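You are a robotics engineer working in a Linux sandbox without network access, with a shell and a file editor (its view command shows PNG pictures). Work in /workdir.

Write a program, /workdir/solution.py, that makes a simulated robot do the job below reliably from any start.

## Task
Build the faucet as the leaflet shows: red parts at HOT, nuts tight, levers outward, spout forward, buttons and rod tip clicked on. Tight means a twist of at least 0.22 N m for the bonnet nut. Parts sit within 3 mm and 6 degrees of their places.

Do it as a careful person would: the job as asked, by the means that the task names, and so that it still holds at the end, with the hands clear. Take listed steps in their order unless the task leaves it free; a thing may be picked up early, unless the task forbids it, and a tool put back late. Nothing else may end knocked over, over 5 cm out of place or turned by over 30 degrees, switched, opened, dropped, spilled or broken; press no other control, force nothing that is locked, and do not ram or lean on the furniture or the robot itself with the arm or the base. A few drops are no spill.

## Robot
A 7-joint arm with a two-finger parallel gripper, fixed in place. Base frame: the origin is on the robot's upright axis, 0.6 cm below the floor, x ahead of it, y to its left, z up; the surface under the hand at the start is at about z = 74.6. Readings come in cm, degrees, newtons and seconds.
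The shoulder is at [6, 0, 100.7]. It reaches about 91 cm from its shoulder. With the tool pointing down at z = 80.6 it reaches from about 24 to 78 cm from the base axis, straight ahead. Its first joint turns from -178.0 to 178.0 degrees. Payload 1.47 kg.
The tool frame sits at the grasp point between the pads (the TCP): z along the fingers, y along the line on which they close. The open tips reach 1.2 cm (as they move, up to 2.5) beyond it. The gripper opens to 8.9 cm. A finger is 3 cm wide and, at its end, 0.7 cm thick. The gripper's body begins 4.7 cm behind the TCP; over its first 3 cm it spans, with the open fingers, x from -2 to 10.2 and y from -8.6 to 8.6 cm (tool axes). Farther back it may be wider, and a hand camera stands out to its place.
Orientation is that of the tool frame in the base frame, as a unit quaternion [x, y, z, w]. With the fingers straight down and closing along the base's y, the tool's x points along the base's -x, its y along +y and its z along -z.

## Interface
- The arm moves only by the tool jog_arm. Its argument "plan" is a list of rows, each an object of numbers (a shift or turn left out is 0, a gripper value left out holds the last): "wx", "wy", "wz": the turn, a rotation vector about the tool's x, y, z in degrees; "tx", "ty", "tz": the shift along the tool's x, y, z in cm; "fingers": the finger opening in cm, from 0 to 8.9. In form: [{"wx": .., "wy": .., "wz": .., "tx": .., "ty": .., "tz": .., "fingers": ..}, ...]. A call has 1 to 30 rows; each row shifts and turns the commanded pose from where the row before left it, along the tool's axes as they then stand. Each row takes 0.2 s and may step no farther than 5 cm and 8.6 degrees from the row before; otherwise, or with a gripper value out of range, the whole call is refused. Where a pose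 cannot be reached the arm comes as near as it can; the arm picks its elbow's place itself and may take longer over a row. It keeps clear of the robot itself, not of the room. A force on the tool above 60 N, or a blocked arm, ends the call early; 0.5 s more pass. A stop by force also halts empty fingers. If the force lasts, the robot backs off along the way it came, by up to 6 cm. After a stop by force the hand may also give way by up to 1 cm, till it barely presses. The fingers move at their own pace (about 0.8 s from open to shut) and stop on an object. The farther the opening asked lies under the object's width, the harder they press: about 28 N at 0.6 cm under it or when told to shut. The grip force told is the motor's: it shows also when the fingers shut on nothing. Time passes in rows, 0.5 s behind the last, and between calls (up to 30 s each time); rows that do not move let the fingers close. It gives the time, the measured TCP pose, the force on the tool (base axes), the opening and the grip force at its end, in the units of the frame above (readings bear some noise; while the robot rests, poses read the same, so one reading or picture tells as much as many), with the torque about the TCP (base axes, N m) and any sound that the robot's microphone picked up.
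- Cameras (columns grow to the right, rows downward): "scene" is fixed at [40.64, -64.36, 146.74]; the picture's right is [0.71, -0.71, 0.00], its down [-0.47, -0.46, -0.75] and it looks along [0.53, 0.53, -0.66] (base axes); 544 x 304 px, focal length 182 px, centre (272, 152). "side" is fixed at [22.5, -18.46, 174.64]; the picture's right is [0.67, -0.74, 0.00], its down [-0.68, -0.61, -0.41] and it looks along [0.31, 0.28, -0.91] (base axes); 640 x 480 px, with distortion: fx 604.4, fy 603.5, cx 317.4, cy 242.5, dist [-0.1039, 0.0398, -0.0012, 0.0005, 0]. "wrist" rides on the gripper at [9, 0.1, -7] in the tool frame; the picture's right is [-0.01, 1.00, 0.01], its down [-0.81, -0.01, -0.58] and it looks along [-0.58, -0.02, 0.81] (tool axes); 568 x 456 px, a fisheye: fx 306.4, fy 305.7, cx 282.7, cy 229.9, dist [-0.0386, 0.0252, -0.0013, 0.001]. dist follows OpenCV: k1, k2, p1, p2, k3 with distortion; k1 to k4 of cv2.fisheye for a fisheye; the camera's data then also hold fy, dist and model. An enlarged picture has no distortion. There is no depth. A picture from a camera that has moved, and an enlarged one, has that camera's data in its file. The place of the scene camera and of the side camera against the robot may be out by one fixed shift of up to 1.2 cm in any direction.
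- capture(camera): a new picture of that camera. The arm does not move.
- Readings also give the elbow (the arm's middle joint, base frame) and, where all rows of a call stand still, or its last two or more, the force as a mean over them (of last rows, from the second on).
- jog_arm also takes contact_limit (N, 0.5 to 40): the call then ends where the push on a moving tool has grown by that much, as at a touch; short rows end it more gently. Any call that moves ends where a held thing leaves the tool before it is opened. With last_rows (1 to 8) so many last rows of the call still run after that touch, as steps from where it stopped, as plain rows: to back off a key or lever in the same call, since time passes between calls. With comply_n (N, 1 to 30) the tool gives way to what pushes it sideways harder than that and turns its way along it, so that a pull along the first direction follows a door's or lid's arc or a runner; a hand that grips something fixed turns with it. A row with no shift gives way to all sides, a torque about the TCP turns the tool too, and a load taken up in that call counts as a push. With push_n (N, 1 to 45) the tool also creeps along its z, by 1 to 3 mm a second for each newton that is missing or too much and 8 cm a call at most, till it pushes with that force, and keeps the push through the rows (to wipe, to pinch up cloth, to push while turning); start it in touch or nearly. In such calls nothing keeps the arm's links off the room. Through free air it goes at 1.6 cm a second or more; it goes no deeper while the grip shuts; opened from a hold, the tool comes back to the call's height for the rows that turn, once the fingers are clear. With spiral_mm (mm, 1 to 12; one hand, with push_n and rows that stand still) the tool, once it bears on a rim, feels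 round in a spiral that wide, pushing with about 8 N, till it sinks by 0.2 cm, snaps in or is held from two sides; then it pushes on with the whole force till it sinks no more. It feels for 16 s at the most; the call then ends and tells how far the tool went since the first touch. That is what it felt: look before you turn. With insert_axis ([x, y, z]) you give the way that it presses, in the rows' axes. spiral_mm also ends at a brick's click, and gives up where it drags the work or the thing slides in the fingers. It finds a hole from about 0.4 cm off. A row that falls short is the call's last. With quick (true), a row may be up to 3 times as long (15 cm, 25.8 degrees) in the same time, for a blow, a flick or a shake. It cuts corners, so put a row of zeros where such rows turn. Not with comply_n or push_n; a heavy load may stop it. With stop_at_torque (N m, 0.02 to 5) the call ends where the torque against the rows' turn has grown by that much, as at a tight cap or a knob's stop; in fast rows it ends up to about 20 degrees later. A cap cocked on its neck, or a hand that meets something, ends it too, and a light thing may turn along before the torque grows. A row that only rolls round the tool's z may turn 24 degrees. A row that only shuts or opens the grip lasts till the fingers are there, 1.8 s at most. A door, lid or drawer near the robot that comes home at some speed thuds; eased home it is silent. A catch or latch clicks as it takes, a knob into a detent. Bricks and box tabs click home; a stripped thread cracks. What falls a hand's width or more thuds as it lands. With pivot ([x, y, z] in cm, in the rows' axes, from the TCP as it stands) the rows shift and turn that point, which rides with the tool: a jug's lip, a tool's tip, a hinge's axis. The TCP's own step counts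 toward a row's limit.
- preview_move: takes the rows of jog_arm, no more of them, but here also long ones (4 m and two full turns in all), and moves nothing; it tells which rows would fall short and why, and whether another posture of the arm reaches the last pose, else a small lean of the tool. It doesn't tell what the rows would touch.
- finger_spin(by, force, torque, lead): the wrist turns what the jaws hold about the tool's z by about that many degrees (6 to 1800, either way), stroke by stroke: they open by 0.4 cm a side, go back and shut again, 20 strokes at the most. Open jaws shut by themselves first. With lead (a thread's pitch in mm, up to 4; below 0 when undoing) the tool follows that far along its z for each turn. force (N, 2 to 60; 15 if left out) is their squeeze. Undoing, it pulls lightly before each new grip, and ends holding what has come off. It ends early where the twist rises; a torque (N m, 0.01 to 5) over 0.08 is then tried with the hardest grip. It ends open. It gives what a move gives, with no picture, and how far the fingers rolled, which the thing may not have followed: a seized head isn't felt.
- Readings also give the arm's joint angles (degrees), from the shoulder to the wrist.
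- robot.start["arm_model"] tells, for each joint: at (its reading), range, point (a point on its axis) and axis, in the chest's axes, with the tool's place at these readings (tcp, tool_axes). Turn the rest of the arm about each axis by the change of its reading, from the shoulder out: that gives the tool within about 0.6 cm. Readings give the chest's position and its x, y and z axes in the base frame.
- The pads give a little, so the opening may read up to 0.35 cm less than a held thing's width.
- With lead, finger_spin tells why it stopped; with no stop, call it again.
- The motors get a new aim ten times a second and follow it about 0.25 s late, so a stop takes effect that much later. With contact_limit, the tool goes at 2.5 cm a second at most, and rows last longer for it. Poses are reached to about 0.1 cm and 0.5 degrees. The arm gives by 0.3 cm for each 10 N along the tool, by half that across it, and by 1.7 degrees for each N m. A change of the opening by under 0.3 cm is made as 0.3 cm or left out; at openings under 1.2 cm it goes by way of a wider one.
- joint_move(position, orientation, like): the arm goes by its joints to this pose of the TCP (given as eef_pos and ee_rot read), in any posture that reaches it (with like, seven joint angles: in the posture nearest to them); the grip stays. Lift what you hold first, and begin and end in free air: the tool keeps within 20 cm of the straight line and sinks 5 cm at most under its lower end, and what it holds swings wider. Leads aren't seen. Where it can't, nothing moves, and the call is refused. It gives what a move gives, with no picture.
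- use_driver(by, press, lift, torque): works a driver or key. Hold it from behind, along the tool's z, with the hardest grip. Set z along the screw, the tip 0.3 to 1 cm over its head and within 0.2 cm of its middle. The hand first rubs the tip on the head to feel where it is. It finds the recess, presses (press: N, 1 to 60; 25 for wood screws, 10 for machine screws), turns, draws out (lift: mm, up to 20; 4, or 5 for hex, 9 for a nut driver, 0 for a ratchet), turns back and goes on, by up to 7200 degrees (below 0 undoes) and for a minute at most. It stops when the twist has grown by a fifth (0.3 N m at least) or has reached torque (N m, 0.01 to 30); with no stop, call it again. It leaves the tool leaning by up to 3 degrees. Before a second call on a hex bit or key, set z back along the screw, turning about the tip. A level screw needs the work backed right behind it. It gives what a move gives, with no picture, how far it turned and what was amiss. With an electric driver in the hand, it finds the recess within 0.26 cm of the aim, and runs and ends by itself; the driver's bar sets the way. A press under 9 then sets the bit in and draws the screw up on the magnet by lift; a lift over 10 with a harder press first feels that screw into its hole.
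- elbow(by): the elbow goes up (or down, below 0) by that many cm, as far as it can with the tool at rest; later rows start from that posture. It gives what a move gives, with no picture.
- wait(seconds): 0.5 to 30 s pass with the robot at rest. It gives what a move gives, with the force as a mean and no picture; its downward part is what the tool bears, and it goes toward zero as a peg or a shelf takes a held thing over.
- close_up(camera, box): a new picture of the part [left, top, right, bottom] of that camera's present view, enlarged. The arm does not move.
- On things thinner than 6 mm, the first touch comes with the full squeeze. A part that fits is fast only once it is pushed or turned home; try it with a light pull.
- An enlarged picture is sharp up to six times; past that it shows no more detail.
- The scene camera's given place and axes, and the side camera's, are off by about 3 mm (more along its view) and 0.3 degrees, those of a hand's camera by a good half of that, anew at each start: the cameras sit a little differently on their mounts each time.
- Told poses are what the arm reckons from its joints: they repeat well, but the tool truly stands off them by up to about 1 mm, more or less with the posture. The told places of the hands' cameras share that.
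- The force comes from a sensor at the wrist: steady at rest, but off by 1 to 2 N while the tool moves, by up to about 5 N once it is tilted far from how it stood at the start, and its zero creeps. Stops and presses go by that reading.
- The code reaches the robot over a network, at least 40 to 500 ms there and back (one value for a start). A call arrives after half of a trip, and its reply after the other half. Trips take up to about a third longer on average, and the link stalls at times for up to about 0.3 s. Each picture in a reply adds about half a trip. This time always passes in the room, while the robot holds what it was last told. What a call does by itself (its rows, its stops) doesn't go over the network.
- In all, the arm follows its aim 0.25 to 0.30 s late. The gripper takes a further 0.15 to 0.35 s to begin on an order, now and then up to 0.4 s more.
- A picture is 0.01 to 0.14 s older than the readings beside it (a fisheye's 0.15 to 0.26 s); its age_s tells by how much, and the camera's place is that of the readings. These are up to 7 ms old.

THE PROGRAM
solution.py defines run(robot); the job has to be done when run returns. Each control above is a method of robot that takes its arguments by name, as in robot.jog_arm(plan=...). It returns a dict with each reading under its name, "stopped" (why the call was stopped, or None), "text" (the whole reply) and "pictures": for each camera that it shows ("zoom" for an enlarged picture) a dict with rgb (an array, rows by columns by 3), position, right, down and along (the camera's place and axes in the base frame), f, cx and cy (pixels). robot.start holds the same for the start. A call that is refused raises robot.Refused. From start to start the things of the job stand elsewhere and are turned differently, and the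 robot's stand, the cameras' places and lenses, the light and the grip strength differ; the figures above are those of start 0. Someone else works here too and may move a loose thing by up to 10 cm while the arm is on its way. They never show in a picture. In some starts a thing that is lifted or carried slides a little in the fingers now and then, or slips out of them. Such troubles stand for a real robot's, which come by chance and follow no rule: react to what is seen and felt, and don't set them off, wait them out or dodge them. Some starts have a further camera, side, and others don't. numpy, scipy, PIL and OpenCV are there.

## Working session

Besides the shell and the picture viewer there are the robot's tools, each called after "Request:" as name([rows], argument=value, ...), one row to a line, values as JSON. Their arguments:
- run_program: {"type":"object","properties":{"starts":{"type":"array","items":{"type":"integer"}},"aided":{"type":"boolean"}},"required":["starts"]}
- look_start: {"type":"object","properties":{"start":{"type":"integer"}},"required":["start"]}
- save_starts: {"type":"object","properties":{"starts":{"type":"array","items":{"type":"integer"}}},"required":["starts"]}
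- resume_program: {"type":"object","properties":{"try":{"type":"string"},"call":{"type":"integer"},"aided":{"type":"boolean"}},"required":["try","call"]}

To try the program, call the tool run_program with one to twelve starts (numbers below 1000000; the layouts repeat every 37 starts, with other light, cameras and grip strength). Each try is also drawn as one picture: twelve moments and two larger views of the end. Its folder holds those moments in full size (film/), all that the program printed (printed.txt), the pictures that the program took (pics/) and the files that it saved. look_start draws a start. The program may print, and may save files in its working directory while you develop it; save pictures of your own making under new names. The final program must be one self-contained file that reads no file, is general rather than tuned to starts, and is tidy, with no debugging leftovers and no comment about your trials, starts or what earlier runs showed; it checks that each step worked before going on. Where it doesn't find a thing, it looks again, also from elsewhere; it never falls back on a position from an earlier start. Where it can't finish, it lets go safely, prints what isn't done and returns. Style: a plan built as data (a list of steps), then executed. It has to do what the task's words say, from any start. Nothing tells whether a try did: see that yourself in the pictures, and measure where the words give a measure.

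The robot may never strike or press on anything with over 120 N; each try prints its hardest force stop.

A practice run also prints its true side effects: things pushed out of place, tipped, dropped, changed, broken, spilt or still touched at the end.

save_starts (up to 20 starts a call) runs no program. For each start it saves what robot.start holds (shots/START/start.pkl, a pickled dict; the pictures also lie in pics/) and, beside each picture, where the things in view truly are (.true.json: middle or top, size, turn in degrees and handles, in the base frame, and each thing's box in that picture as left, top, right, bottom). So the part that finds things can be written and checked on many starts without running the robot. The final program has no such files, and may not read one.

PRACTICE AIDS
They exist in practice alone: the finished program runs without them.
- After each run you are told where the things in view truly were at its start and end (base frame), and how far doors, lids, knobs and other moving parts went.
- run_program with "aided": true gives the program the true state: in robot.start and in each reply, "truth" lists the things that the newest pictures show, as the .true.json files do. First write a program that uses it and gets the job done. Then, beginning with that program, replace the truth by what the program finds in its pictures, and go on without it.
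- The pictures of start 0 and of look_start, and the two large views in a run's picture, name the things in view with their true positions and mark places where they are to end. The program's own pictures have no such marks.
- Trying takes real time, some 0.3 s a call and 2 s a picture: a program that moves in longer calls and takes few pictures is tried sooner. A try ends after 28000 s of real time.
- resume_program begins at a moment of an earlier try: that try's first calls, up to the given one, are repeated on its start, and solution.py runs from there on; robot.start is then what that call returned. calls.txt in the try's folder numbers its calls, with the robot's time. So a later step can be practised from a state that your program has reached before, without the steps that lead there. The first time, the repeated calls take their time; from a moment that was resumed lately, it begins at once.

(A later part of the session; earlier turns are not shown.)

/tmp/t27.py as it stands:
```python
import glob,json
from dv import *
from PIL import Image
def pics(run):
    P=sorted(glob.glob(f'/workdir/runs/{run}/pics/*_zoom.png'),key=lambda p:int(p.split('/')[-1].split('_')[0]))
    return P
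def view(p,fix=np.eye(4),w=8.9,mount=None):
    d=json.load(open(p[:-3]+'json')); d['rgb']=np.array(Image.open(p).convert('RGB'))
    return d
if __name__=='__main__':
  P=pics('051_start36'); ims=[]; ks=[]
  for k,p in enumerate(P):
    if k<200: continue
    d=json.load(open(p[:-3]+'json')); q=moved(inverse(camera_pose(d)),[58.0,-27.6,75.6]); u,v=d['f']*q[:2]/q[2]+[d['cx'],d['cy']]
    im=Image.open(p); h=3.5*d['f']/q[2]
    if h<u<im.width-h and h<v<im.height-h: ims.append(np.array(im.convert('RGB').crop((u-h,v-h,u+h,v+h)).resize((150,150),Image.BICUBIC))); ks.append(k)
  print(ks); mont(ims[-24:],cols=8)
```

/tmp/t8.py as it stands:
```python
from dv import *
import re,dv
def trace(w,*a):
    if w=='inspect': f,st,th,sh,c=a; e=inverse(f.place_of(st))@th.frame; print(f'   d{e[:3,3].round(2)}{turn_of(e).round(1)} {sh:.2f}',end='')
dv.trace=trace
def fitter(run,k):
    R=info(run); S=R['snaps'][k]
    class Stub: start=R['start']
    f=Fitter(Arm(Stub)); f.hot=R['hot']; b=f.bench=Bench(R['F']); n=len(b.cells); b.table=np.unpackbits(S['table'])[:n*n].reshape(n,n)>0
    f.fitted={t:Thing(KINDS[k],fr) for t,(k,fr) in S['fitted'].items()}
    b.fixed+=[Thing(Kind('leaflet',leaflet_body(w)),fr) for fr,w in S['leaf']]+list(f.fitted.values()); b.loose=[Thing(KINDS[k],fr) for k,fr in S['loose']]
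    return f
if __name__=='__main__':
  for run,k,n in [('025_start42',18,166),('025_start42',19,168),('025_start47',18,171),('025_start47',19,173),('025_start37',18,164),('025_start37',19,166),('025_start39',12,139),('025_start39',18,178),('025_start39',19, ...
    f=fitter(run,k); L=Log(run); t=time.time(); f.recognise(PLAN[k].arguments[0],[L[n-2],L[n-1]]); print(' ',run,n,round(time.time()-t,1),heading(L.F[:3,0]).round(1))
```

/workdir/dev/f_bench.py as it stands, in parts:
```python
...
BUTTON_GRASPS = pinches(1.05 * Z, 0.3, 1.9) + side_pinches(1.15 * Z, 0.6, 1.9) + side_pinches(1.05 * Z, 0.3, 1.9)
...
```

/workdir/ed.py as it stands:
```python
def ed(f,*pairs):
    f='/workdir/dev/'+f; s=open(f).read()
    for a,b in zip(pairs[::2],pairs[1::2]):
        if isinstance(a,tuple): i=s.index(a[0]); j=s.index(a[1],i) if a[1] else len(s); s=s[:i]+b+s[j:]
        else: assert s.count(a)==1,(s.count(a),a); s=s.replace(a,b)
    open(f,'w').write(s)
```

```bash
cd /workdir && cat dev/h_job.py
```

```text
# ---------------------------------------------------------------- handling the parts

class Handler:
    """Finds, takes, carries and sets down the loose parts."""

    CRUISE = 9.0

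    def __init__(self, arm):
        self.arm = arm
        self.bench = self.held = self.grasp = None

    @property
    def in_hand(self):
        """The held thing's pose in the tool frame."""
        return inverse(self.grasp.frame)

    def surroundings(self, thing, kept=()):
        return Surroundings(self.arm.linkage, self.bench, thing, kept)

    def clearance(self):
        """A measure of how far a tool pose is too low to pass over the things on the table."""
        disc = cv2.getStructuringElement(cv2.MORPH_ELLIPSE, (17, 17))
        roof = np.maximum(cv2.dilate(self.bench.heights(), disc) + 2.3, 0 if self.held else self.CRUISE)
        boxes = hand_boxes(self.grasp.width if self.held else WIDEST)
        points = np.vstack([lattice(*np.linspace(low, high, 5).T) for low, high in boxes])
        if self.held:
            points = np.vstack([points, moved(self.in_hand, self.held.kind.body.skin[::5])])
        else:
            points = np.vstack([points, fingertip(2) * Z])

        def lack(tool):
            places = moved(tool, points)
            return (self.bench.level + roof[self.bench.index(places)] - places[:, 2]).max()

        return lack

    def go(self, tool, opening=None):
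        if self.held:
            self.arm.carry(tool, self.clearance())
        else:
            self.arm.travel(tool, self.clearance(), opening)

    def look_from(self, spot, points, margin, distance=27):
        """A picture of the points, taken from over a spot."""
        tool = self.arm.viewpoint(spot, distance)
        self.go(self.arm.linkage.raised(tool, max(self.clearance()(tool), 0)), WIDEST)
        return self.arm.look(points, margin)

    def look_about(self, points, margin, count=2):
        """Pictures of the points from their two sides, and a third one from before or behind them."""
        linkage, middle = self.arm.linkage, np.reshape(points, (-1, 3)).mean(0)
        outward, reach = turn(linkage.bearing(middle) * Z), linkage.range_of(middle)
        offsets = np.array([9 * Y, -9 * Y, (-11 if reach > 38 else 11) * X]) + (np.clip(reach, 24, 78) - reach) * X
        return [self.look_from(middle + moved(outward, offset), points, margin) for offset in offsets[:count]]

    def survey(self, offset=0.0):
        """Looks over the whole table."""
        arm, bench, views = self.arm, self.bench, []
        for column, y in enumerate(np.linspace(-47, 47, 6)):
            for x in (-15, 2, 19)[::1 if column % 2 else -1]:
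                spot = moved(bench.faucet, [x, y + offset, -DECK])
                if arm.linkage.range_of(spot) < 95:
                    arm.travel(arm.viewpoint(spot, 40), hand_over(bench.level + 27), WIDEST)
                    views.append(arm.look(spot, 19))
        if bench.table is None:
            bench.chart(views)
        bench.update(views, bench.table & bench.around(arm.linkage.shoulder, 96))

    def search_near(self, spot):
        self.bench.update(self.look_about(spot, 14, 3), self.bench.around(spot, 17))

    def confirm(self, thing):
        """Has a close look at a loose thing and its neighbours. Gives it as it is seen now, or None."""
        spot, radius = thing.middle, thing.kind.body.radius + 6
        self.bench.update(self.look_about(spot, radius), self.bench.around(spot, radius))
        return next((seen for seen in self.bench.all_of(thing.kind) if length(seen.middle - spot) < 1.2), None)

    def searches(self, kind, near):
        """Looks ever more widely for a thing of a kind, and pauses after each look."""
        bench = self.bench
        yield
        if kind in bench.last_seen:
            yield self.search_near(bench.last_seen[kind])
        yield self.survey(3.0)
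        bench.upset.add(kind)
        bench.doubted.clear()
        yield self.search_near(bench.last_seen.get(kind, near))
        covers = [thing for thing in bench.loose if thing.kind.body in (SPOUT, HANDLE) and thing.kind is not kind]
        for cover in sorted(covers, key=lambda thing: -thing.kind.body.radius):
            spot = cover.middle
            self.clear_away(cover)
            yield self.search_near(spot)
        yield self.survey(-6.0)
        for spot in moved(bench.faucet, lattice((-10, 14), (0, *both_ways(24, 48)), [-DECK])):
            yield self.search_near(spot)

    def locate(self, kind, near):
        """A loose thing of a kind, just seen."""
        for _ in self.searches(kind, near):
            for _ in range(3):
                known = min(self.bench.all_of(kind), key=lambda thing: length(thing.middle - near), default=None)
                seen = known and self.confirm(known)
                if seen:
                    return seen
            trace("note", "search", kind.name)
        raise Impasse(f"no {kind.name} was found")

    def sighted(self, thing):
        """The pose of a thing that lies before the fingers, from a new picture."""
        body = thing.kind.body
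        view = self.arm.look(thing.skin, 0.8)
        screens = [(t.kind.body, t.frame) for t in self.bench.fixed + self.bench.loose
                   if t is not thing and length(t.skin - thing.middle).min() < body.radius + 5]
        tilt, swivel = thing.play
        frame, share = refine([view], body, thing.frame, [0.15, 0.15, 0.01 + 0.05 * tilt, tilt, tilt, swivel],
                              0.2 + 0.1 * tilt, screens)
        hidden = len(view.outline(body, frame, screens)[0]) < 0.5 * len(view.outline(body, frame)[0])
        trace("sighted", thing, frame, share, hidden)
        if hidden:
            return thing.frame
        if share < 0.7 * thing.kind.least or body.apart(frame, thing.frame) > 0.5 + 0.3 * tilt:
            raise Setback(f"the {thing.kind.name} is no longer where it was")
        return frame

    def pick(self, thing, move):
        arm, grasp = self.arm, move.grasp
        thing.frame = move.start.frame
        self.bench.doubted.append(Thing(thing.kind, thing.frame))
        self.bench.balked.append(thing.frame @ grasp.frame)
        self.go(thing.frame @ grasp.frame @ shift(-APPROACH * Z), move.start.opening)
        thing.frame = self.sighted(thing)
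        tool = thing.frame @ grasp.frame
        if not arm.feel(tool):
            arm.trim(tool)
            if thing.kind.body is ROD and thing.fallen:
                # The pads only get past the middle of so thin a thing with the fingertips on the table.
                arm.feel(shift(-0.2 * Z) @ arm.aim, 3.0)
        elif length((tool - arm.tool)[:3, 3]) > 0.25:
            raise Setback(f"the fingers met something on the way to the {thing.kind.name}")
        thing.frame = self.sighted(thing)
        arm.grip(0)
        if abs(arm.opening - grasp.width) > 0.25:
            raise Setback(f"the fingers missed the {thing.kind.name}")
        off_middle = (inverse(arm.tool) @ thing.frame @ grasp.frame @ shift(2 * Z))[1, 3]
        self.held, self.grasp = thing, grasp._replace(frame=inverse(thing.frame) @ arm.tool @ shift(off_middle * Y))
        arm.held_width = grasp.width
        self.bench.loose = [other for other in self.bench.loose if other is not thing]
        del self.bench.doubted[-1], self.bench.balked[-1]
        arm.move(shift(2.3 * Z) @ arm.aim, step=0.6)

    def check_hold(self):
        """Sees how the held thing now sits in the fingers. Tells whether it has slid."""
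        body, lopsided = self.held.kind.body, not self.held.kind.lathed
        if abs(self.arm.opening - self.grasp.width) > 0.3:
            raise Setback(f"the {self.held.kind.name} has slipped")
        view = self.arm.look(moved(self.arm.tool @ self.in_hand, body.skin), min(0.7 + body.radius / 4, 1.6))
        pivot, down, telling = 1.8 * Z, unit(-view.tool[2, :3] * [1, 0, 1]), ROD_ENDS if body is ROD else body

        def fitted(shape, frame, slide, tilt):
            spread = [*(0.04 + slide * np.abs(down)), 0.4, tilt, lopsided]
            change, share = adjust(lambda x: [(view, shape, view.tool @ nudged(frame, x, pivot), ())], spread, 0.15)
            return nudged(frame, change, pivot), share

        centred, _ = fitted(body, self.in_hand, 0, 0.1)
        kept, share = fitted(telling, centred, 0.06, 0.3 + lopsided)
        # One picture tells little of depth, so a plain slide downward is preferred to one aside or to a tilt.
        leeway = 30 if lopsided else 0 if body is ROD else 9
        tilts = ticks(leeway, 3)
        steps = lattice(ticks(1.6, 0.05) + 0.4, ticks(leeway / 50, 0.1), ticks(0.06 * (body is ROD), 0.03))
        rough = best_fit([view], telling, [view.tool @ nudged(centred, np.r_[0, 0, 0, a * Y], pivot) for a in tilts],
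                         steps @ [down, np.cross(Y, down), Y] @ view.tool[:3, :3].T, min(0.08, telling.gap),
                         handicaps=np.abs(steps) @ [0.03, 0.3, 0] + 0.02 * np.sqrt(np.abs(tilts))[:, None])
        slid, slid_share = fitted(telling, inverse(view.tool) @ rough, 0.15, 0.5 + leeway / 10)
        trace("hold", self.in_hand, kept, share, slid, slid_share)
        has_slid = slid_share > share + 0.1
        self.grasp = self.grasp._replace(frame=inverse(slid if has_slid else kept))
        return has_slid

    def let_go(self, opening, idle):
        """Opens the fingers once no force is left on them, and draws back. Gives the thing."""
        arm, thing = self.arm, self.held
        arm.relax(idle)
        thing.frame, self.held = arm.tool @ self.in_hand, None
        arm.grip(opening)
        self.withdraw()
        return thing

    def withdraw(self):
        self.arm.move(self.arm.aim @ shift(-APPROACH * Z), step=1.0)

    def free_places(self, thing, up):
        """Poses for a thing, with this side up, on a clear spot that is near, in easy reach and off the edges."""
        bench = self.bench
        free = (bench.table & (bench.heights() <= 0) & ~bench.around(bench.faucet[:3, 3], 15)
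                & (moved(inverse(bench.faucet), bench.cells)[..., 0] > -20))
        merit = (np.interp(bench.depth_in(free) - thing.kind.body.radius, [-10, 1, 5, 9], [-44, 0, 5, 7.4])
                 + 0.15 * np.minimum(bench.depth_in(bench.table), 28) - 0.07 * length(bench.cells - thing.middle)
                 - 0.04 * np.maximum(np.abs(self.arm.linkage.range_of(bench.cells) - 50) - 8, 0) ** 2)
        spot = bench.cells[np.unravel_index(merit.argmax(), merit.shape)]
        rest = thing.kind.rests(up)[0]
        return [shift(spot) @ turn(yaw * Z) @ rest for yaw in range(0, 360, 30)]

    def set_down(self, stance):
        arm, bench = self.arm, self.bench
        self.go(shift(2.5 * Z) @ stance.frame @ self.grasp.frame)
        self.check_hold()
        idle, tool = arm.force, stance.frame @ self.grasp.frame
        arm.feel(shift(0.6 * Z) @ tool)
        arm.sink(shift(-2.5 * Z) @ tool, 2.5 + self.held.kind.body.radius / 3, idle)
        if arm.force[2] - idle[2] < 2:
            bench.table &= ~bench.around(tool[:3, 3], 8)
            raise Setback("there is no table under the part")
        if self.held.fallen:
            bench.upset.add(self.held.kind)
        thing = self.let_go(stance.opening, idle)
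        thing.frame = shift((bench.level - thing.skin[:, 2].min()) * Z) @ thing.frame
        bench.loose.append(thing)

    def take(self, thing, move, kept=()):
        """Picks a thing up for a move, or else clears away a thing that is in the way. Tells which it did."""
        blockers = self.surroundings(thing, kept).blockers(move)
        trace("take", thing, move, blockers)
        if blockers:
            self.clear_away(blockers[0], (*kept, thing))
        else:
            self.pick(thing, move)
        return not blockers

    def clear_away(self, thing, kept=()):
        seen = self.confirm(thing)
        if seen:
            self.set_aside(seen, kept)

    def moves_aside(self, thing, kept, goals):
        """Moves that take a thing to a clear spot.

        The first ones lay it so that it can go on to the goals, the next ones so that it can be stood up.
        """
        kind, surroundings = thing.kind, self.surroundings(thing, kept)
        starts, upright = kind.alike(thing.frame), self.free_places(thing, kind.ups[0])
        rises = (0, 0.7, 1.4) if thing.fallen else [0]
        for grasps, ends in ((kind.firm_grasps, goals), (kind.grasps, upright)) if goals else ():
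            for rise, up in product(rises, kind.sides):
                places = [kind.alike(place, 180) for place in self.free_places(thing, up)]
                onward = [surroundings.best_move(grasps, place, ends) for place in places]
                for move in sorted(filter(None, onward), key=lambda move: move.cost):
                    place = kind.alike(shift(rise * Z) @ move.start.frame, 180)
                    yield surroundings.best_move(kind.grasps, starts, place)
        for spins in (starts, kind.alike(thing.frame, 4)):
            yield surroundings.best_move(kind.grasps, spins, self.free_places(thing, kind.sides[thing.side]))

    def set_aside(self, thing, kept=(), goals=()):
        move = next(filter(None, self.moves_aside(thing, kept, goals)), None)
        if not move:
            self.drag_out(thing)
        elif self.take(thing, move, kept):
            self.set_down(move.goal)

    def presses_on(self, thing, way):
        """Grasps that have the shut fingertips just over a thing's top, or over the far slope of a tube."""
        skin, middle, bearing = thing.skin, thing.middle, self.arm.linkage.bearing
        tilts = [(lean, [1.35]) for lean in (15, 30, 40, 48, 54, 60)]
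        if thing.kind.body is SPOUT:
            spots = moved(thing.frame, SPOUT_LINE[3::4]) + 0.75 * Z - 0.6 * unit(way)
            costs = length(spots - middle) + 8 * np.abs(unit(np.gradient(spots, axis=0)) @ unit(way))
            spins = heading(-way) - bearing(middle) + ticks(40, 20)
        else:
            crest, ahead = skin[skin[:, 2] > skin[:, 2].max() - 0.15], thing.kind.body.radius / 2 * unit(way)
            spots, costs = [crest[length(crest - aim).argmin()] for aim in (middle, middle + ahead)], [0, 2]
            spins = np.arange(0, 360, 10)
            tilts.append((0, (0, *both_ways(0.8, 1.3))))
        presses = [press for spot, cost in zip(spots, costs) for lean, offsets in tilts
                   for press in pinches(spot + 0.7 * Z, 0, 0, bearing(spot) + spins, [lean], offsets,
                                        cost + lean / 20, inverse(thing.frame))]
        return sorted(presses, key=lambda press: press.cost)

    def drag_out(self, thing):
        """Draws a thing that is hemmed in or too far off into the open, with the fingertips pressed on it."""
        arm, bench, skin = self.arm, self.bench, thing.skin
        bench.doubted.append(Thing(thing.kind, thing.frame))
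        surroundings = self.surroundings(thing, bench.loose)
        walls = cKDTree(np.vstack([surroundings.points[surroundings.points[:, 2] > skin[:, 2].min() + 0.3],
< truncated lines 283-435 >
...ch.posts]
        host = min(hosts, key=lambda thing: length(thing.middle - mouth))
        held = self.held.kind.body
        view = self.arm.look(host.skin[length(host.skin - mouth) < held.radius + 3], 0.7)
        screens = self.screens(host) + [(held, view.tool @ self.in_hand)]
        if host.kind.body is ROD:
            frame, share = self.leaning([view], host, screens)
        else:
            frame, share = refine([view], host.kind.body, host.frame, [0.08, 0.08, 0.01, 0, 0, 0], 0.15, screens)
        trace("host", host, frame, share)
        frame = frame if share > 0.25 else host.frame
        spot = (mouth[2] - frame[2, 3]) * Z if part.host else moved(inverse(host.frame), mouth)
        return (moved(frame, spot) - mouth) * [1, 1, 0]

    def insert(self, part, stance):
        """Puts the held part on or in its host and lets go of it."""
        arm = self.arm

        def tool_for(height, offset):
            return shift(offset + (height - part.release) * Z) @ stance.frame @ self.grasp.frame

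        def left():
            return self.height_of(arm.tool @ self.in_hand) - part.release

        past_rod = -0.8 * self.bench.faucet[:3, 0] if part.kind in ("ring", "spout") else np.zeros(3)
        drops = part.release > part.place[2, 3] + 1
        hover = part.entry + (4.0 if part.kind in ("nut", "handle") else 2.0)
        self.go(tool_for(hover, past_rod))
        for push in np.minimum(part.push * np.array([1, 1.5, 3]), FIRM_PUSH):
            if self.check_hold() and self.surroundings(self.held).stance(stance.frame, self.grasp).cost == np.inf:
                raise Setback("it has slid too far in the fingers")
            offset = self.mouth_offset(part)
            idle, goal = arm.force, tool_for(part.release - (0 if drops else 0.6), offset)
            if not arm.feel(tool_for(part.entry + 0.35, offset + past_rod)):
                arm.feel(tool_for(part.entry + 0.3, offset))
                arm.trim(tool_for(part.entry + 0.3, offset))
            arm.sink(tool_for(part.entry - 0.5, offset), 7, idle)
            if left() < part.entry - part.release - 0.15:
                arm.sink(goal, min(push, FIRM_PUSH / 2), idle)
                if left() > 0.05:
                    arm.sink(goal, push, idle)
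            trace("sunk", self, left(), idle)
            if 0.25 < left() < hover - part.release - 1 and part is not LIFT_ROD:
                arm.relax(idle)
                arm.call("jog_arm", plan=[{}] * 3, push_n=8, spiral_mm=4, insert_axis=(-arm.tool[2, :3]).tolist())
                if length((arm.tool - goal)[:2, 3]) < 0.6:
                    goal[:2, 3] = arm.tool[:2, 3]
                    arm.sink(goal, push, idle)
                trace("spiral", self, left(), idle)
            if left() <= 0.25:
                return self.record(part, self.let_go(stance.opening, idle))
            arm.relax(idle)
            arm.move(shift((hover - part.release - left()) * Z) @ arm.aim, step=0.6)
            arm.move(tool_for(hover, past_rod))
        raise Setback("it does not go on")

    def inspect(self, part):
        """The part as it is seen at its place on the faucet, straight or cocked, or None."""
        thing = Thing(KINDS[part.kind], self.place_of(part))
        kind, place = thing.kind, thing.frame
        if kind.body is SEAT:
            view = self.look_from(thing.middle, thing.skin, 2.0, 22)
            bore, rim = (view.sample(view.smooth, moved(place, hoop(*at))).mean(0) for at in ((0.4, 1.4), (1.05, 3)))
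            trace("note", "bore", bore, rim)
            return thing if bore[0] - bore[2] < 0.3 * (rim[0] - rim[2]) else None
        swivels = kind.body in (SPOUT, HANDLE)
        views = self.look_about(np.vstack([thing.skin, moved(place @ turn(180 * swivels * Z), kind.body.skin),
                                           moved(place, circle(8) * 7 * swivels + kind.body.middle[2] * Z)]), 2.0)
        return self.recognise(part, views)

    def recognise(self, part, views):
        """The part as these views show it on its post, or None."""
        kind, place = KINDS[part.kind], self.place_of(part)
        screens, swivel = self.screens(self.fitted.get(part.title)), 2 * (kind.body in (SPOUT, HANDLE))
        rises = np.arange(-0.1, min(part.entry - part.place[2, 3], 3.2), 0.15)
        if swivel:
            frames = [place @ turn(yaw * Z) for yaw in range(0, 360, 3)]
            place = pose(best_fit(views, kind.body, frames, rises[:, None] * Z, 0.12, screens)[:3, :3], place[:3, 3])
        thing = Thing(kind, place)
        for tilt, aside, least in ((0, 0.3, 1.2), (15, 0.6, 1.5)):
            if kind.body is ROD:
                thing.frame, share = self.leaning(views, thing, screens)
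            else:
                yaws = ticks(swivel, 1) * (1 + tilt / 8)
                frames = [place @ turn(lean) @ turn(yaw * Z) for lean in square(tilt, 5) for yaw in yaws]
                frame = best_fit(views, kind.body, frames, lattice(*[ticks(aside, 0.15)] * 2, rises), 0.1, screens)
                spread = [0.15, 0.15, 0.2, 0.3 + tilt / 5, 0.3 + tilt / 5, 2 * swivel]
                thing.frame, share = refine(views, kind.body, frame, spread, 0.15, screens)
            colour = colour_match(views, kind.marks, thing.frame, square(0, 1))[0]
            trace("inspect", self, part, thing, share, colour)
            if share * colour ** 0.5 > least * (kind.least if kind.marks else max(kind.least, 0.26)):
                return thing
        return None

    def reach_for(self, thing, grasps, starts, goals):
        """The best move with a thing on the faucet; loose parts that are in its way are cleared away."""
        for _ in range(3):
            move = self.surroundings(thing).best_move(grasps, starts, goals)
            if not move:
                break
            blockers = move.start.blockers + move.goal.blockers
            if not blockers:
                return move
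            self.clear_away(blockers[0])
        raise Setback("the fingers can't get at it")

    def close_in(self, tool, opening):
        """Brings the open fingers round a thing on the faucet. Gives the force in free air."""
        self.bench.balked.append(tool)
        self.go(tool @ shift(-APPROACH * Z), opening)
        idle = self.arm.rest()
        if self.arm.feel(tool):
            raise Setback("the fingers met something on the way to it")
        self.bench.balked.pop()
        self.arm.trim(tool)
        return idle

    def tighten(self, part, nut):
        """Screws a nut down till it resists with more than the twist asked for."""
        arm = self.arm
        frames = nut.kind.alike(self.place_of(part, self.height_of(nut.frame)))
        move = self.reach_for(nut, pinches(0.9 * Z, 0.5, 3.36, leans=[0], offsets=[0]), frames, frames)
        idle = self.close_in(move.start.frame @ move.grasp.frame, 4.2)
        for _ in range(3):
            arm.call("finger_spin", by=1800, force=25, torque=SPIN_TORQUE, lead=2)
            trace("spin", self, arm.state)
            arm.rest()
            no_twist, twist = arm.state["torque"][2], 0.0
            arm.grip(0)
            arm.relax(idle)
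            first = arm.aim
            for _ in range(12):
                if twist < PROOF_TORQUE:
                    arm.move(arm.aim @ turn(0.45 * Z))
                    twist = arm.state["torque"][2] - no_twist
                    trace("twist", twist)
            arm.grip(4.2)
            arm.move(first)
            if twist >= PROOF_TORQUE:
                self.finished.add(part.title)
                break
        self.withdraw()

    def click(self, part, thing):
        """Presses a part home with the shut fingertips."""
        arm = self.arm
        top = thing.kind.body.skin[:, 2].max()
        frames = thing.kind.alike(shift(moved(thing.frame, top * Z) - top * Z))
        move = self.reach_for(thing, pinches((top + 0.6) * Z, 0, 0, leans=[0], offsets=[0]), frames, frames)
        tool = move.start.frame @ move.grasp.frame
        self.go(tool, 0)
        idle, clicks = arm.rest(), arm.clicks
        push = arm.sink(shift((part.place[2, 3] - self.height_of(thing.frame) - 2) * Z) @ tool, FIRM_PUSH, idle)
        trace("pressed", self, idle)
        proud = self.height_of(arm.tool) - fingertip(0) - top - part.place[2, 3]
        home = push > 0.6 * FIRM_PUSH and -0.25 < proud < (0.25 if push > 0.9 * FIRM_PUSH else 0.07)
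        arm.relax(idle)
        self.withdraw()
        if home and arm.clicks == clicks and part.title not in self.finished:
            if part.host == "rod":
                self.turn_rod_over(part)
            else:
                self.finished.add(part.title)

    def take_off(self, part, up, rise):
        """Takes a fitted part off again, and sets it on the table with this side up."""
        thing = self.fitted[part.title]
        places = [shift(rise * Z) @ place for place in self.free_places(thing, up)]
        move = self.reach_for(thing, thing.kind.grasps, thing.kind.alike(thing.frame), places)
        trace("take", thing, move, [])
        self.pick(thing, move)
        self.record(part, None)
        self.set_down(move.goal)
        return thing

    def turn_rod_over(self, tip):
        """The tip catches on only one end of the rod: takes both off, and calls the other end the top."""
        print(f"{tip.title}: it does not catch on this end of the rod")
        self.take_off(tip, Z, 0)
        rod = self.take_off(LIFT_ROD, X, 0.7)
        rod.frame = rod.frame @ shift(2 * ROD.middle) @ turn(180 * X)

    def straighten(self, part, thing):
        """Takes hold of a fitted part, and turns or tilts it on its post till it stands as it should."""
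        arm, kind = self.arm, thing.kind
        goal = self.place_of(part, self.height_of(thing.frame))
        start = pose(goal[:3, :3], thing.frame[:3, 3]) if kind.lathed else pose(thing.frame[:3, :3], goal[:3, 3])
        grasps = [grasp._replace(frame=spin @ grasp.frame) for grasp in kind.grasps for spin in kind.alike(np.eye(4))]
        move = self.reach_for(thing, grasps, [start], [goal])
        trace("take", thing, move, [])
        idle = self.close_in(start @ move.grasp.frame, move.start.opening)
        arm.grip(0)
        for frame in line_of_poses(start, goal, 0.3, 4):
            arm.move(frame @ move.grasp.frame, step=0.3)
        arm.trim(goal @ move.grasp.frame)
        arm.relax(idle)
        arm.grip(move.goal.opening)
        self.withdraw()

    def reseat(self, part, thing):
        """Lifts off a part that has not gone home, and puts it on anew."""
        kind = thing.kind
        move = self.reach_for(thing, kind.firm_grasps, kind.alike(thing.frame),
                              kind.alike(self.place_of(part, part.release)))
        trace("take", thing, move, [])
        self.pick(thing, move)
        self.record(part, None)
        self.insert(part, move.goal)

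    def remedy(self, part, thing, strictness):
        """What a part that is seen on the faucet still needs, or None."""
        error = inverse(self.place_of(part)) @ thing.frame
        if angle_between(error[:3, 2], Z) > 5 and part.title not in self.finished:
            return self.reseat
        if part.finish and (part.title not in self.finished or error[2, 3] > 0.3):
            return getattr(self, part.finish)
        if error[2, 3] > 0.3 and part.title not in self.finished:
            return self.reseat
        turned = 0 if thing.kind.lathed else abs(heading(error[:3, 0])) / 6
        aside = length(error[:2, 3]) / 0.3 if part.host == "rod" else 0
        return self.straighten if max(turned, aside) * strictness > 1 else None

    def record(self, part, thing):
        """Notes what, if anything, is at a part's place."""
        old = self.fitted.pop(part.title, None)
        self.bench.fixed = [other for other in self.bench.fixed if other is not old]
        if thing:
            self.fitted[part.title] = thing
            self.bench.fixed.append(thing)
            self.bench.loose = [other for other in self.bench.loose if not thing.matches(other)]

    def make_room(self, part):
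        """Clears away the loose parts that would be hard to get at under this one."""
        kind = KINDS[part.kind]
        overhang = cKDTree(Thing(kind, self.place_of(part)).skin[:, :2])
        for thing in list(self.bench.loose):
            under = overhang.query(thing.skin[:, :2])[0].min() < 1.5
            if under and thing.kind.grasps and thing.kind is not kind and thing in self.bench.loose:
                self.clear_away(thing)

    def fit(self, part):
        """Works on a part till it is seen and felt to be as it should."""
        strictness = 1.8
        for attempt in range(self.ROUNDS):
            clicks = self.arm.clicks
            try:
                if attempt == 0:
                    self.make_room(part)
                thing = self.inspect(part) if part.title in self.brought else None
                self.record(part, thing)
                if not thing:
                    self.finished.discard(part.title)
                    if attempt and part.host == "rod":
                        self.fit(LIFT_ROD)
                    stance = self.fetch(KINDS[part.kind], self.place_of(part, part.release))
                    self.brought.add(part.title)
                    self.insert(part, stance)
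                elif remedy := self.remedy(part, thing, strictness):
                    trace("note", remedy.__name__)
                    strictness = max(1.1, strictness - 0.25 * (remedy == self.straighten))
                    remedy(part, thing)
                else:
                    thing.frame[2, 3] = self.place_of(part)[2, 3]
                    return self.finished.add(part.title)
            except Setback as setback:
                print(f"{part.title}: {setback}")
                self.recover()
            if part.finish == "click" and self.arm.clicks > clicks:
                self.finished.add(part.title)
        raise Impasse(f"the {part.title} could not be fitted")


# ---------------------------------------------------------------- the plan

Step = namedtuple("Step", "title action arguments")

PLAN = [
    Step("find the faucet and its parts", Fitter.look_over, ()),
    *[Step(f"fit the {part.title}", Fitter.fit, (part,)) for part in PARTS],
    *[Step(f"check that the {part.title} still stands right", Fitter.fit, (part,))
      for part in PARTS if part.kind in ("rod tip", "spout", "handle")],
]


def run(robot):
    fitter, to_do = Fitter(Arm(robot)), list(PLAN)
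    try:
        while to_do:
            to_do[0].action(fitter, *to_do[0].arguments)
            to_do.pop(0)
    except Exception as trouble:
        print(f"Stopped: {trouble}.")
    try:
        fitter.stand_clear()
    except Setback as setback:
        print(f"The hand may not be clear: {setback}.")
    print(f"Not done: {'; '.join(step.title for step in to_do)}." if to_do else "The faucet is built.")
```

```bash
cd /workdir && cat /tmp/t28.py; echo ------; cat /tmp/t24.py; echo -----; grep -n "BUTTON\|^NUT" dev/*.py | grep -v "^dev/x"
```

```text
import sys; sys.path.insert(0,'/tmp')
from t27 import *
P=pics('051_start36'); R=info('049_start111'); a=Arm(type('S',(),{'start':R['start']})); mount=a.mount
def V(k):
    d=view(P[k]); return View(d,np.eye(4),camera_pose(d)@inverse(mount),8.9)
F=shift([63.5,-4.2,77.7])@turn(-3*Z); kind=KINDS['blue button']; spot=np.array([58,-27.6,75.6])
for ks in ([254,255,256],[257,258,259],[308,309,310],[311,312]):
    b=Bench(F); loc=moved(inverse(F),b.cells); b.table=(loc[...,0]>-22)&(np.abs(loc[...,1])<65); b.upset.add(kind)
    b.loose=[Thing(k,shift([0,100,0])) for k in KINDS.values() if k is not kind for _ in range(k.count)]
    vs=[V(k) for k in ks]; b.update(vs,b.around(spot,7))
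    print(ks,[(t.side.item(),round(float(t.score),2),t.middle.round(1)) for t in b.all_of(kind)])
    vs=[V(k) for k in ks]; out=[]
    for tilt in (0,10,20,30,40):
        up=np.array([np.cos(np.radians(tilt)),0,np.sin(np.radians(tilt))])
        sh=lattice(ticks(1,.1),ticks(1,.1),ticks(.4,.2))
        out.append(round(float(max(kind.scores(vs,shift([58,-27.6,74.7])@r,sh,.1).max() for r in kind.rests(up))),2))
    print('  by tilt',out)
------
# plan-only: how many regrasps until a fallen part can be fitted
import sys; sys.path.insert(0,'/tmp')
from t8 import *
rng=np.random.default_rng(1)
for k,name in [(8,'rod'),(7,'nut'),(9,'rod tip'),(14,'red button'),(4,'red cartridge'),(3,'seat'),(10,'ring'),(12,'handle')]:
  kind=KINDS[name]; part=PLAN[k].arguments[0]
  for si,up in list(enumerate(kind.sides))[1:]:
    out=[]; t0=time.time()
    for trial in (0,2):
      f=fitter('046_start57',k); b=f.bench; b.loose=[t for t in b.loose if t.kind is not kind]
      goals=kind.alike(f.place_of(part,part.release)); spot=moved(b.faucet,[-7,-49,-3])
      R=kind.rests(up)[0]; ax=R[:3,2] if abs(R[2,2])<.9 else R[:3,0]
      th=Thing(kind,shift(spot)@turn((f.arm.linkage.bearing(spot)+90*trial-heading(ax))*Z)@R); s=''
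      for n in range(5):
        m=f.surroundings(th).best_move(kind.firm_grasps,kind.alike(th.frame),goals)
        if m: s+=f'F{m.cost:.0f}'; break
        m=next(filter(None,f.moves_aside(th,(),goals)),None)
        if not m: s+='X'; break
        th=Thing(kind,m.goal.frame); dz=th.skin[:,2].min()-b.level; th.frame=shift(-dz*Z)@th.frame; s+=f's{th.side}({m.cost:.0f},{dz:.1f})'
      out.append(s)
    print(name,si,out,f'{time.time()-t0:.0f}s')
-----
dev/b_model.py:84:NUT = Body(Lathe([(1.42, 0), (1.68, 0), (1.68, 1.5), (1.59, 1.6), (0.82, 1.6), (0.77, 1.55), (0.77, 1.3),
dev/b_model.py:92:BUTTON = Body(Lathe([(0, 0), (0.5, 0), (0.6, 0.1), (0.6, 0.7), (0.95, 0.7), (0.95, 1.4), (0.75, 1.6), (0, 1.6)]),
dev/f_bench.py:84:BUTTON_GRASPS = pinches(1.05 * Z, 0.3, 1.9) + side_pinches(1.15 * Z, 0.6, 1.9) + side_pinches(1.05 * Z, 0.3, 1.9)
dev/f_bench.py:97:    *[Kind(f"{colour} button", BUTTON, [(colour, hoop(0.45, 1.3))], 0.25, BUTTON_GRASPS, falls=[X, -Z])
```

```bash
cd /workdir && sed -n 280,440p dev/h_job.py
```

```text
        bench.doubted.append(Thing(thing.kind, thing.frame))
        surroundings = self.surroundings(thing, bench.loose)
        walls = cKDTree(np.vstack([surroundings.points[surroundings.points[:, 2] > skin[:, 2].min() + 0.3],
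                                   bench.cells[~bench.table]])[:, :2])

        def merit(way):
            room = sum(np.sqrt(walls.query((skin + share * way)[:, :2])[0].min()) for share in (0.1, 0.3, 0.6, 1))
            return room - 0.5 * max(arm.linkage.range_of(thing.middle + way) - 70, 0)

        way = shift(max(moved(turn(arm.linkage.bearing(thing.middle) * Z), 4 * circle(24)), key=merit))
        move = surroundings.best_move(self.presses_on(thing, way[:3, 3]), [thing.frame], [way @ thing.frame])
        if not move:
            raise Setback(f"the fingers can't get at the {thing.kind.name}")
        trace("take", thing, move, [])
        tool = thing.frame @ move.grasp.frame
        self.go(tool, 0)
        idle = arm.rest()
        arm.sink(shift(-1.5 * Z) @ tool, 3 + thing.kind.body.radius, idle)
        trace("pressed", self, idle)
        lowest = skin[:, 2].min() + 0.35 if thing.kind.body is SPOUT else skin[:, 2].max() - 0.3
        if not lowest < moved(arm.tool, box_corners(hand_boxes(0)))[:, 2].min() < skin[:, 2].max() + 0.45:
            raise Setback(f"the {thing.kind.name} is not where it seemed to be")
        arm.move(way @ arm.aim, step=0.4)
        trace("pressed", self, idle)
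        arm.relax(idle)
        thing.frame = way @ thing.frame
        self.withdraw()

    def fetch(self, kind, place):
        """Takes a thing of a kind in a grasp that can bring it to a place. Gives the stance there."""
        goals, near = kind.alike(place), place[:3, 3]
        for _ in range(7):
            thing = self.locate(kind, near)
            move = self.surroundings(thing).best_move(kind.firm_grasps, kind.alike(thing.frame), goals)
            if not move:
                self.set_aside(thing, goals=goals)
            elif self.take(thing, move):
                return move.goal
            near = thing.middle
        raise Setback(f"the {kind.name} can't be taken in a way that fits")

    def put_away(self):
        """Sets the held thing down on the table, however it sits in the fingers."""
        arm, thing = self.arm, self.held
        arm.held_width = arm.opening
        arm.slide(shift(3 * Z) @ arm.aim, 1.0)
        self.grasp = self.grasp._replace(width=arm.opening)
        thing.frame = arm.tool @ self.in_hand
        for up in thing.kind.sides:
            stance = self.surroundings(thing).best_stance(self.free_places(thing, up), self.grasp)
            if stance.cost < np.inf:
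                break
        else:
            spot = self.free_places(thing, thing.kind.ups[0])[0][:3, 3]
            tool = pointing_down(spot, arm.linkage.bearing(spot))
            lowest = moved(tool, [*moved(self.in_hand, thing.kind.body.skin), fingertip(arm.opening) * Z])[:, 2].min()
            stance = Stance(0, shift((self.bench.level - lowest) * Z) @ tool @ self.in_hand, arm.opening + 1.6, [])
        self.set_down(stance)

    def recover(self):
        """Empties the hand and brings it to free air, then looks what has changed round it."""
        arm, bench = self.arm, self.bench
        spot = np.r_[arm.tool[:2, 3], bench.level]
        for _ in range(4):
            try:
                arm.rest()
                if self.held and arm.opening > 0.35:
                    return self.put_away()
                if self.held:
                    bench.upset.add(self.held.kind)
                    bench.last_seen[self.held.kind] = spot
                self.held = None
                arm.grip(arm.opening + 0.6)
                arm.slide(arm.aim @ shift(-3 * Z), 1.0)
                return self.search_near(spot)
            except Setback as setback:
                print(f"while backing off: {setback}")
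        raise Impasse("the hand can't be brought clear")

    def stand_clear(self):
        """Lowers whatever is still held till it bears, lets go, and lifts the hand away."""
        arm = self.arm
        if self.held and arm.opening > 0.35:
            arm.feel(shift((self.bench.level - arm.tool[2, 3]) * Z) @ arm.aim, 3.0)
            arm.grip(arm.opening + 1.0)
        self.held = None
        level = self.bench.level if self.bench else TABLE_ABOUT
        arm.grip(max(arm.opening, 1.2))
        arm.move(arm.linkage.raised(arm.aim, hand_over(level + 30)(arm.aim)))


# ---------------------------------------------------------------- the job

FIRM_PUSH = 48.0
SPIN_TORQUE, PROOF_TORQUE = 0.32, 0.26

# place: the fitted part's pose in the faucet's frame, with HOT at +y; entry: its height when it meets
# its host; release: the height at which it is let go; push: the force that the fingers put it on
# with; host: the kind that it is centred on, if not the posts; finish: what is done to it then.
Part = namedtuple("Part", "title kind place entry release push host finish", defaults=(None, None))
SIDES = [("HOT", "red", SPAN), ("COLD", "blue", -SPAN)]
PARTS = [
    Part("cover plate", "cover plate", shift([0, 0, 0]), 5.2, 0.0, 10),
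    *[Part(f"{side} seat", "seat", shift([0, y, 1.2]), 4.2, 3.6, 6) for side, _, y in SIDES],
    *[Part(f"{side} cartridge", f"{colour} cartridge", shift([0, y, 2.6]), 4.2, 2.6, FIRM_PUSH)
      for side, colour, y in SIDES],
    *[Part(f"{side} bonnet nut", "nut", shift([0, y, 3.4]), 6.1, 4.0, 6, finish="tighten") for side, _, y in SIDES],
    Part("lift rod", "rod", shift([GUIDE, 0, 0]), 1.8, 0.0, 6),
    Part("rod tip", "rod tip", shift([GUIDE, 0, 6.2]), 7.2, 6.35, 6, "rod", "click"),
    Part("spout ring", "ring", shift([0, 0, 1.8]), 5.2, 3.4, 6),
    Part("spout", "spout", shift([0, 0, 2.7]), 5.2, 2.7, 12),
    *[Part(f"{side} handle", "handle", shift([0, y, 1.9]) @ turn(np.sign(y) * 90 * Z), 5.0, 1.9, 14, "nut")
      for side, _, y in SIDES],
    *[Part(f"{side} button", f"{colour} button", shift([0, y, 7.5]), 8.2, 7.65, 8, "handle", "click")
      for side, colour, y in SIDES],
]
LIFT_ROD = next(part for part in PARTS if part.kind == "rod")


class Fitter(Handler):
    """Fits the parts to the faucet."""

    ROUNDS = 20

    def __init__(self, arm):
        super().__init__(arm)
        self.hot = None
        self.brought, self.fitted, self.finished = set(), {}, set()

    def look_over(self):
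        faucet, self.hot = find_faucet(self.arm)
        self.bench = Bench(faucet)
        self.survey()

    def place_of(self, part, height=None):
        rise, mirror = 0 if height is None else height - part.place[2, 3], np.diag([1, self.hot, 1, 1])
        return shift(rise * Z) @ self.bench.faucet @ mirror @ part.place @ mirror

    def height_of(self, frame):
        return frame[2, 3] - self.bench.faucet[2, 3]

    def screens(self, thing):
        """The fitted things that may hide some of this one."""
        return [(t.kind.body, t.frame) for t in (self.bench.posts, *self.fitted.values()) if t is not thing]

    def leaning(self, views, rod, screens):
        """The pose of the rod, which leans a little in its guide, and how well it fits the views."""
        upright = shift(rod.frame[:3, 3])
        frame = best_fit(views, ROD, [upright @ turn(lean) for lean in square(3, 1)], square(0, 1), 0.06, screens)
        lean, share = adjust(lambda x: [(view, ROD, frame @ turn(x), screens) for view in views], [1, 1, 0], 0.1)
        return frame @ turn(lean), share

    def mouth_offset(self, part):
        """How far from its nominal place the camera sees the spot where the held part has to go on."""
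        mouth = self.place_of(part, part.entry)[:3, 3]
        hosts = [t for t in self.bench.fixed if t.kind.name == part.host] or [self.bench.posts]
        host = min(hosts, key=lambda thing: length(thing.middle - mouth))
        held = self.held.kind.body
        view = self.arm.look(host.skin[length(host.skin - mouth) < held.radius + 3], 0.7)
        screens = self.screens(host) + [(held, view.tool @ self.in_hand)]
        if host.kind.body is ROD:
```

```bash
cd /workdir && ./py - <<'P'
from ed import ed
ed('f_bench.py', '''0.25, BUTTON_GRASPS, falls=[X, -Z])
      for colour in ("red", "blue")],''', '''0.25, BUTTON_GRASPS,
           falls=[X, -Z, X + 0.58 * Z]) for colour in ("red", "blue")],''')
P
time ./py /tmp/t28.py; cat runs/051_start36/printed.txt; cat runs/051_start33/printed.txt
```

```text
[254, 255, 256] [(3, 0.36, array([ 58. , -27.6,  75.5]))]
  by tilt [0.21, 0.24, 0.24, 0.31, 0.27]
[257, 258, 259] [(3, 0.36, array([ 58. , -27.6,  75.5]))]
  by tilt [0.21, 0.25, 0.3, 0.35, 0.3]
[308, 309, 310] [(3, 0.36, array([ 58. , -27.7,  75.5]))]
  by tilt [0.23, 0.26, 0.32, 0.35, 0.35]
[311, 312] [(3, 0.43, array([ 58. , -27.7,  75.5]))]
  by tilt [0.23, 0.26, 0.28, 0.36, 0.29]
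COLD button: the part slipped out of the fingers
COLD button: the part slipped out of the fingers
COLD button: the blue button is no longer where it was
COLD button: the part slipped out of the fingers
Stopped: no blue button was found.
Not done: fit the COLD button; check that the rod tip still stands right; check that the spout still stands right; check that the HOT handle still stands right; check that the COLD handle still stands right.
COLD bonnet nut: the part slipped out of the fingers
COLD bonnet nut: the part slipped out of the fingers
COLD bonnet nut: the nut can't be taken in a way that fits
COLD bonnet nut: it does not go on
spout: the part slipped out of the fingers
The faucet is built.
real	0m14.023s
user	0m14.176s
sys	0m0.208s
```

```bash
cd /workdir && sed -n 1,135p dev/b_model.py
```

```text
# ---------------------------------------------------------------- the hand

WIDEST = 8.9
FINGER_BOXES, SEEN_BOXES = 8, 9


def fingertip(opening):
    """How far the fingertips reach beyond the TCP; they swing on links 5.5 cm long."""
    return np.sqrt(5.5 ** 2 - (opening / 2 - 0.9) ** 2) - 3.0


@lru_cache(256)
def hand_boxes(opening):
    """Boxes (low and high corner, tool frame) that hold the hand; the camera sees the first ones."""
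    y, z = opening / 2, fingertip(opening)
    finger = [[[-1.45, y, z - 3.7], [1.45, y + 0.2, z - 0.2]],
              [[-1.5, y + 0.2, z - 3.9], [1.5, y + 0.7, z - 0.1]],
              [[-0.8, y + 0.7, z - 4.2], [0.8, y + 1.35, z - 0.8]],
              [[-1.5, y + 0.1, z - 5.2], [1.5, y + 2.0, z - 3.9]]]
    link = [[-1.5, 0, z - 8.5], [1.5, y + 4.3, z - 5.2]]
    housing = [[-2.3, -5.0, -8.0], [2.3, 5.0, -4.7]]
    rest = [[[-3.9, -5.3, -16.0], [3.9, 5.3, -8.0]],
            [[-6.0, -2.0, -12.5], [-3.5, 2.0, -7.6]],
            [[3.0, -1.8, -13.0], [11.8, 1.8, -6.0]],
            [[-5.5, -5.5, -30.0], [5.5, 5.5, -16.0]]]

    def mirrored(box):
        return np.sort(np.multiply(box, [1, -1, 1]), 0)

    return np.array([*finger, *map(mirrored, finger), housing, link, mirrored(link), *rest])


def hand_gaps(points, opening, shut_to):
    """How far points of the tool frame lie from the hand as it comes in along its axis and then shuts.

    Gaps to the hand's body count less than those to the fingers, as its shape is less well known.
    """
    corners = np.concatenate([hand_boxes(opening), hand_boxes(shut_to)], 1)
    low, high = corners.min(1) - 6 * Z, corners.max(1)
    squares = sum(np.maximum(np.abs(p - middle[:, None]) - half[:, None], 0) ** 2
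                  for p, middle, half in zip(points.T, (high + low).T / 2, (high - low).T / 2))
    return np.sqrt(np.minimum(squares[:FINGER_BOXES].min(0), squares[FINGER_BOXES:].min(0) / 6))


def box_corners(boxes):
    return np.where(lattice(*[(0, 1)] * 3), boxes[:, 1:], boxes[:, :1]).reshape(-1, 3)


def finger_body(opening):
    """The two finger plates with their pads, in the tool frame."""
    solids = []
    for side in (0, 180):
        face = turn(side * Z) @ shift([0, opening / 2, fingertip(opening)]) @ turn(-90 * X)
        solids += [(Slab((3.06, 4.0, 0.5), 0.24), face @ shift([0, 2.04, 0.22])),
                   (Slab((2.98, 3.72, 0.22), 0.33), face @ shift([0, 2.0, 0]))]
    return Body(*solids, gap=0.1)


# ---------------------------------------------------------------- the shapes of the job
# A part's frame has its origin under its axis, with z up as it is fitted. The faucet's frame has
# its origin on the deck under the spout post, with x to the back.

SPAN, GUIDE, LABEL, DECK = 5.1, 2.6, -3.8, 3.0

VALVE_POST = Lathe([(0, 0), (1.3, 0), (1.3, 4.1), (1.2, 4.2), (0.88, 4.2), (0.78, 4.1), (0.78, 1.2), (0, 1.2)], [6])
SPOUT_POST = Lathe([(0, 0), (1.1, 0), (1.1, 3.78), (1.1, 3.96), (1.1, 5.0), (0.9, 5.2), (0, 5.2)])
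ROD_GUIDE = Lathe([(0, 0), (0.59, 0), (0.59, 1.68), (0.42, 1.68), (0.32, 1.58), (0.32, 0.2), (0, 0.2)], [5])
POSTS = Body((VALVE_POST, shift(SPAN * Y)), (VALVE_POST, shift(-SPAN * Y)), SPOUT_POST, (ROD_GUIDE, shift(GUIDE * X)))
STONE = Body((Slab((11.0, 21.0, DECK)), shift([0.4, 0, -DECK])),
             *[(Slab((13.4, 3.0, 1.3)), shift([0.35, y, -DECK])) for y in (-7.7, 7.7)], gap=0.35)

BLOCK_BASE = Slab((20.0, 6.0, 1.2))
CUP = Lathe([(0.72, 1.2), (1.39, 1.2), (1.39, 2.65), (0.72, 2.65)])
BLOCK = Body(BLOCK_BASE, (CUP, shift(-7.5 * X)), (CUP, shift(-2.5 * X)),
             (Lathe([(0.33, 1.2), (0.95, 1.2), (0.95, 2.65), (0.33, 2.65)]), shift(2.5 * X)),
             (Lathe([(0, 1.2), (1.12, 1.2), (1.12, 3.7), (0, 3.7)]), shift(7.5 * X)), gap=0.3)

PLATE = Body((Slab((5.8, 15.6, 1.8), 1.26, [(-0.71, SPAN, 1.34), (-0.71, -SPAN, 1.34), (-0.71, 0, 1.135),
                                            (GUIDE - 0.71, 0, 0.63)]), shift(0.71 * X)), gap=0.25)
SEAT = Body(Lathe([(0, 0), (0.65, 0), (0.75, 0.1), (0.75, 1.3), (0.65, 1.4), (0, 1.4)]), gap=0.1)
CARTRIDGE = Body(Lathe([(0, 0), (0.63, 0), (0.75, 0.12), (0.75, 1.6), (1.15, 1.6), (1.15, 1.94), (1.09, 2.0),
                        (0.72, 2.0), (0.72, 2.94), (0.66, 3.0), (0.39, 3.0), (0.39, 4.7), (0.3, 4.8), (0, 4.8)]),
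                 gap=0.12)
NUT = Body(Lathe([(1.42, 0), (1.68, 0), (1.68, 1.5), (1.59, 1.6), (0.82, 1.6), (0.77, 1.55), (0.77, 1.3),
                  (1.34, 1.3), (1.34, 0.1)], [2, 7]))
ROD = Body(Lathe([(0, 0), (0.2, 0), (0.3, 0.1), (0.3, 7.1), (0.2, 7.2), (0, 7.2)]), gap=0.1)
ROD_ENDS = Body(Lathe([(0, 0), (0.2, 0), (0.3, 0.1), (0.3, 0.3), (0, 0.3)], [3]),
                Lathe([(0, 6.9), (0.3, 6.9), (0.3, 7.1), (0.2, 7.2), (0, 7.2)], [1]), gap=0.04)
ROD_TIP = Body(Lathe([(0.42, 0), (0.8, 0), (0.8, 1.02), (0.8, 1.5), (0.5, 1.8), (0, 1.8), (0, 1.0), (0.32, 1.0),
                      (0.32, 0.1)], [7]), gap=0.1)
RING = Body(Lathe([(1.23, 0), (1.66, 0), (1.66, 0.9), (1.23, 0.9), (1.13, 0.8), (1.13, 0.1)]))
BUTTON = Body(Lathe([(0, 0), (0.5, 0), (0.6, 0.1), (0.6, 0.7), (0.95, 0.7), (0.95, 1.4), (0.75, 1.6), (0, 1.6)]),
              gap=0.1)
HUB = Lathe([(1.8, 0), (2.15, 0), (2.15, 3.65), (1.85, 4.7), (1.3, 5.63), (1.2, 5.63), (1.2, 6.2), (1.1, 6.3),
             (0.72, 6.3), (0.62, 6.2), (0.62, 5.6), (0, 5.6), (0, 3.6), (1.8, 3.6)], [3, 10, 13])
HANDLE = Body(HUB, (Slab((0.8, 1.39, 6.1), 0.3), shift([1.05, 0, 4.83]) @ turn(84 * Y)), gap=0.2)
BEND = np.radians(np.linspace(0, 168.7, 43))
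SPOUT_LINE = np.vstack([spaced([0, 0, 4.0], [0, 0, 7.02], 0.28),
                        np.column_stack([4 * np.cos(BEND) - 4, 0 * BEND, 7.16 + 4 * np.sin(BEND)])])
SPOUT = Body(Lathe([(1.44, 0), (1.59, 0), (1.59, 2.9), (0.95, 4.02), (0, 4.02), (0, 2.6), (1.13, 2.6), (1.13, 0.3)],
                   [6, 7]),
             Tube(SPOUT_LINE, 0.945),
             (Lathe([(0, -0.19), (1.03, -0.19), (1.03, 1.18), (0, 1.18)]), shift(SPOUT_LINE[-1]) @ turn(-168.7 * Y)),
             gap=0.2)


def leaflet_body(width):
    """The leaflet on its stand, which leans back from its front edge."""
    return Body((Slab((0.75 * width, width, 0.2)), turn(-66 * Y) @ shift([0.375 * width, 0, -0.2])), gap=1.0)
```

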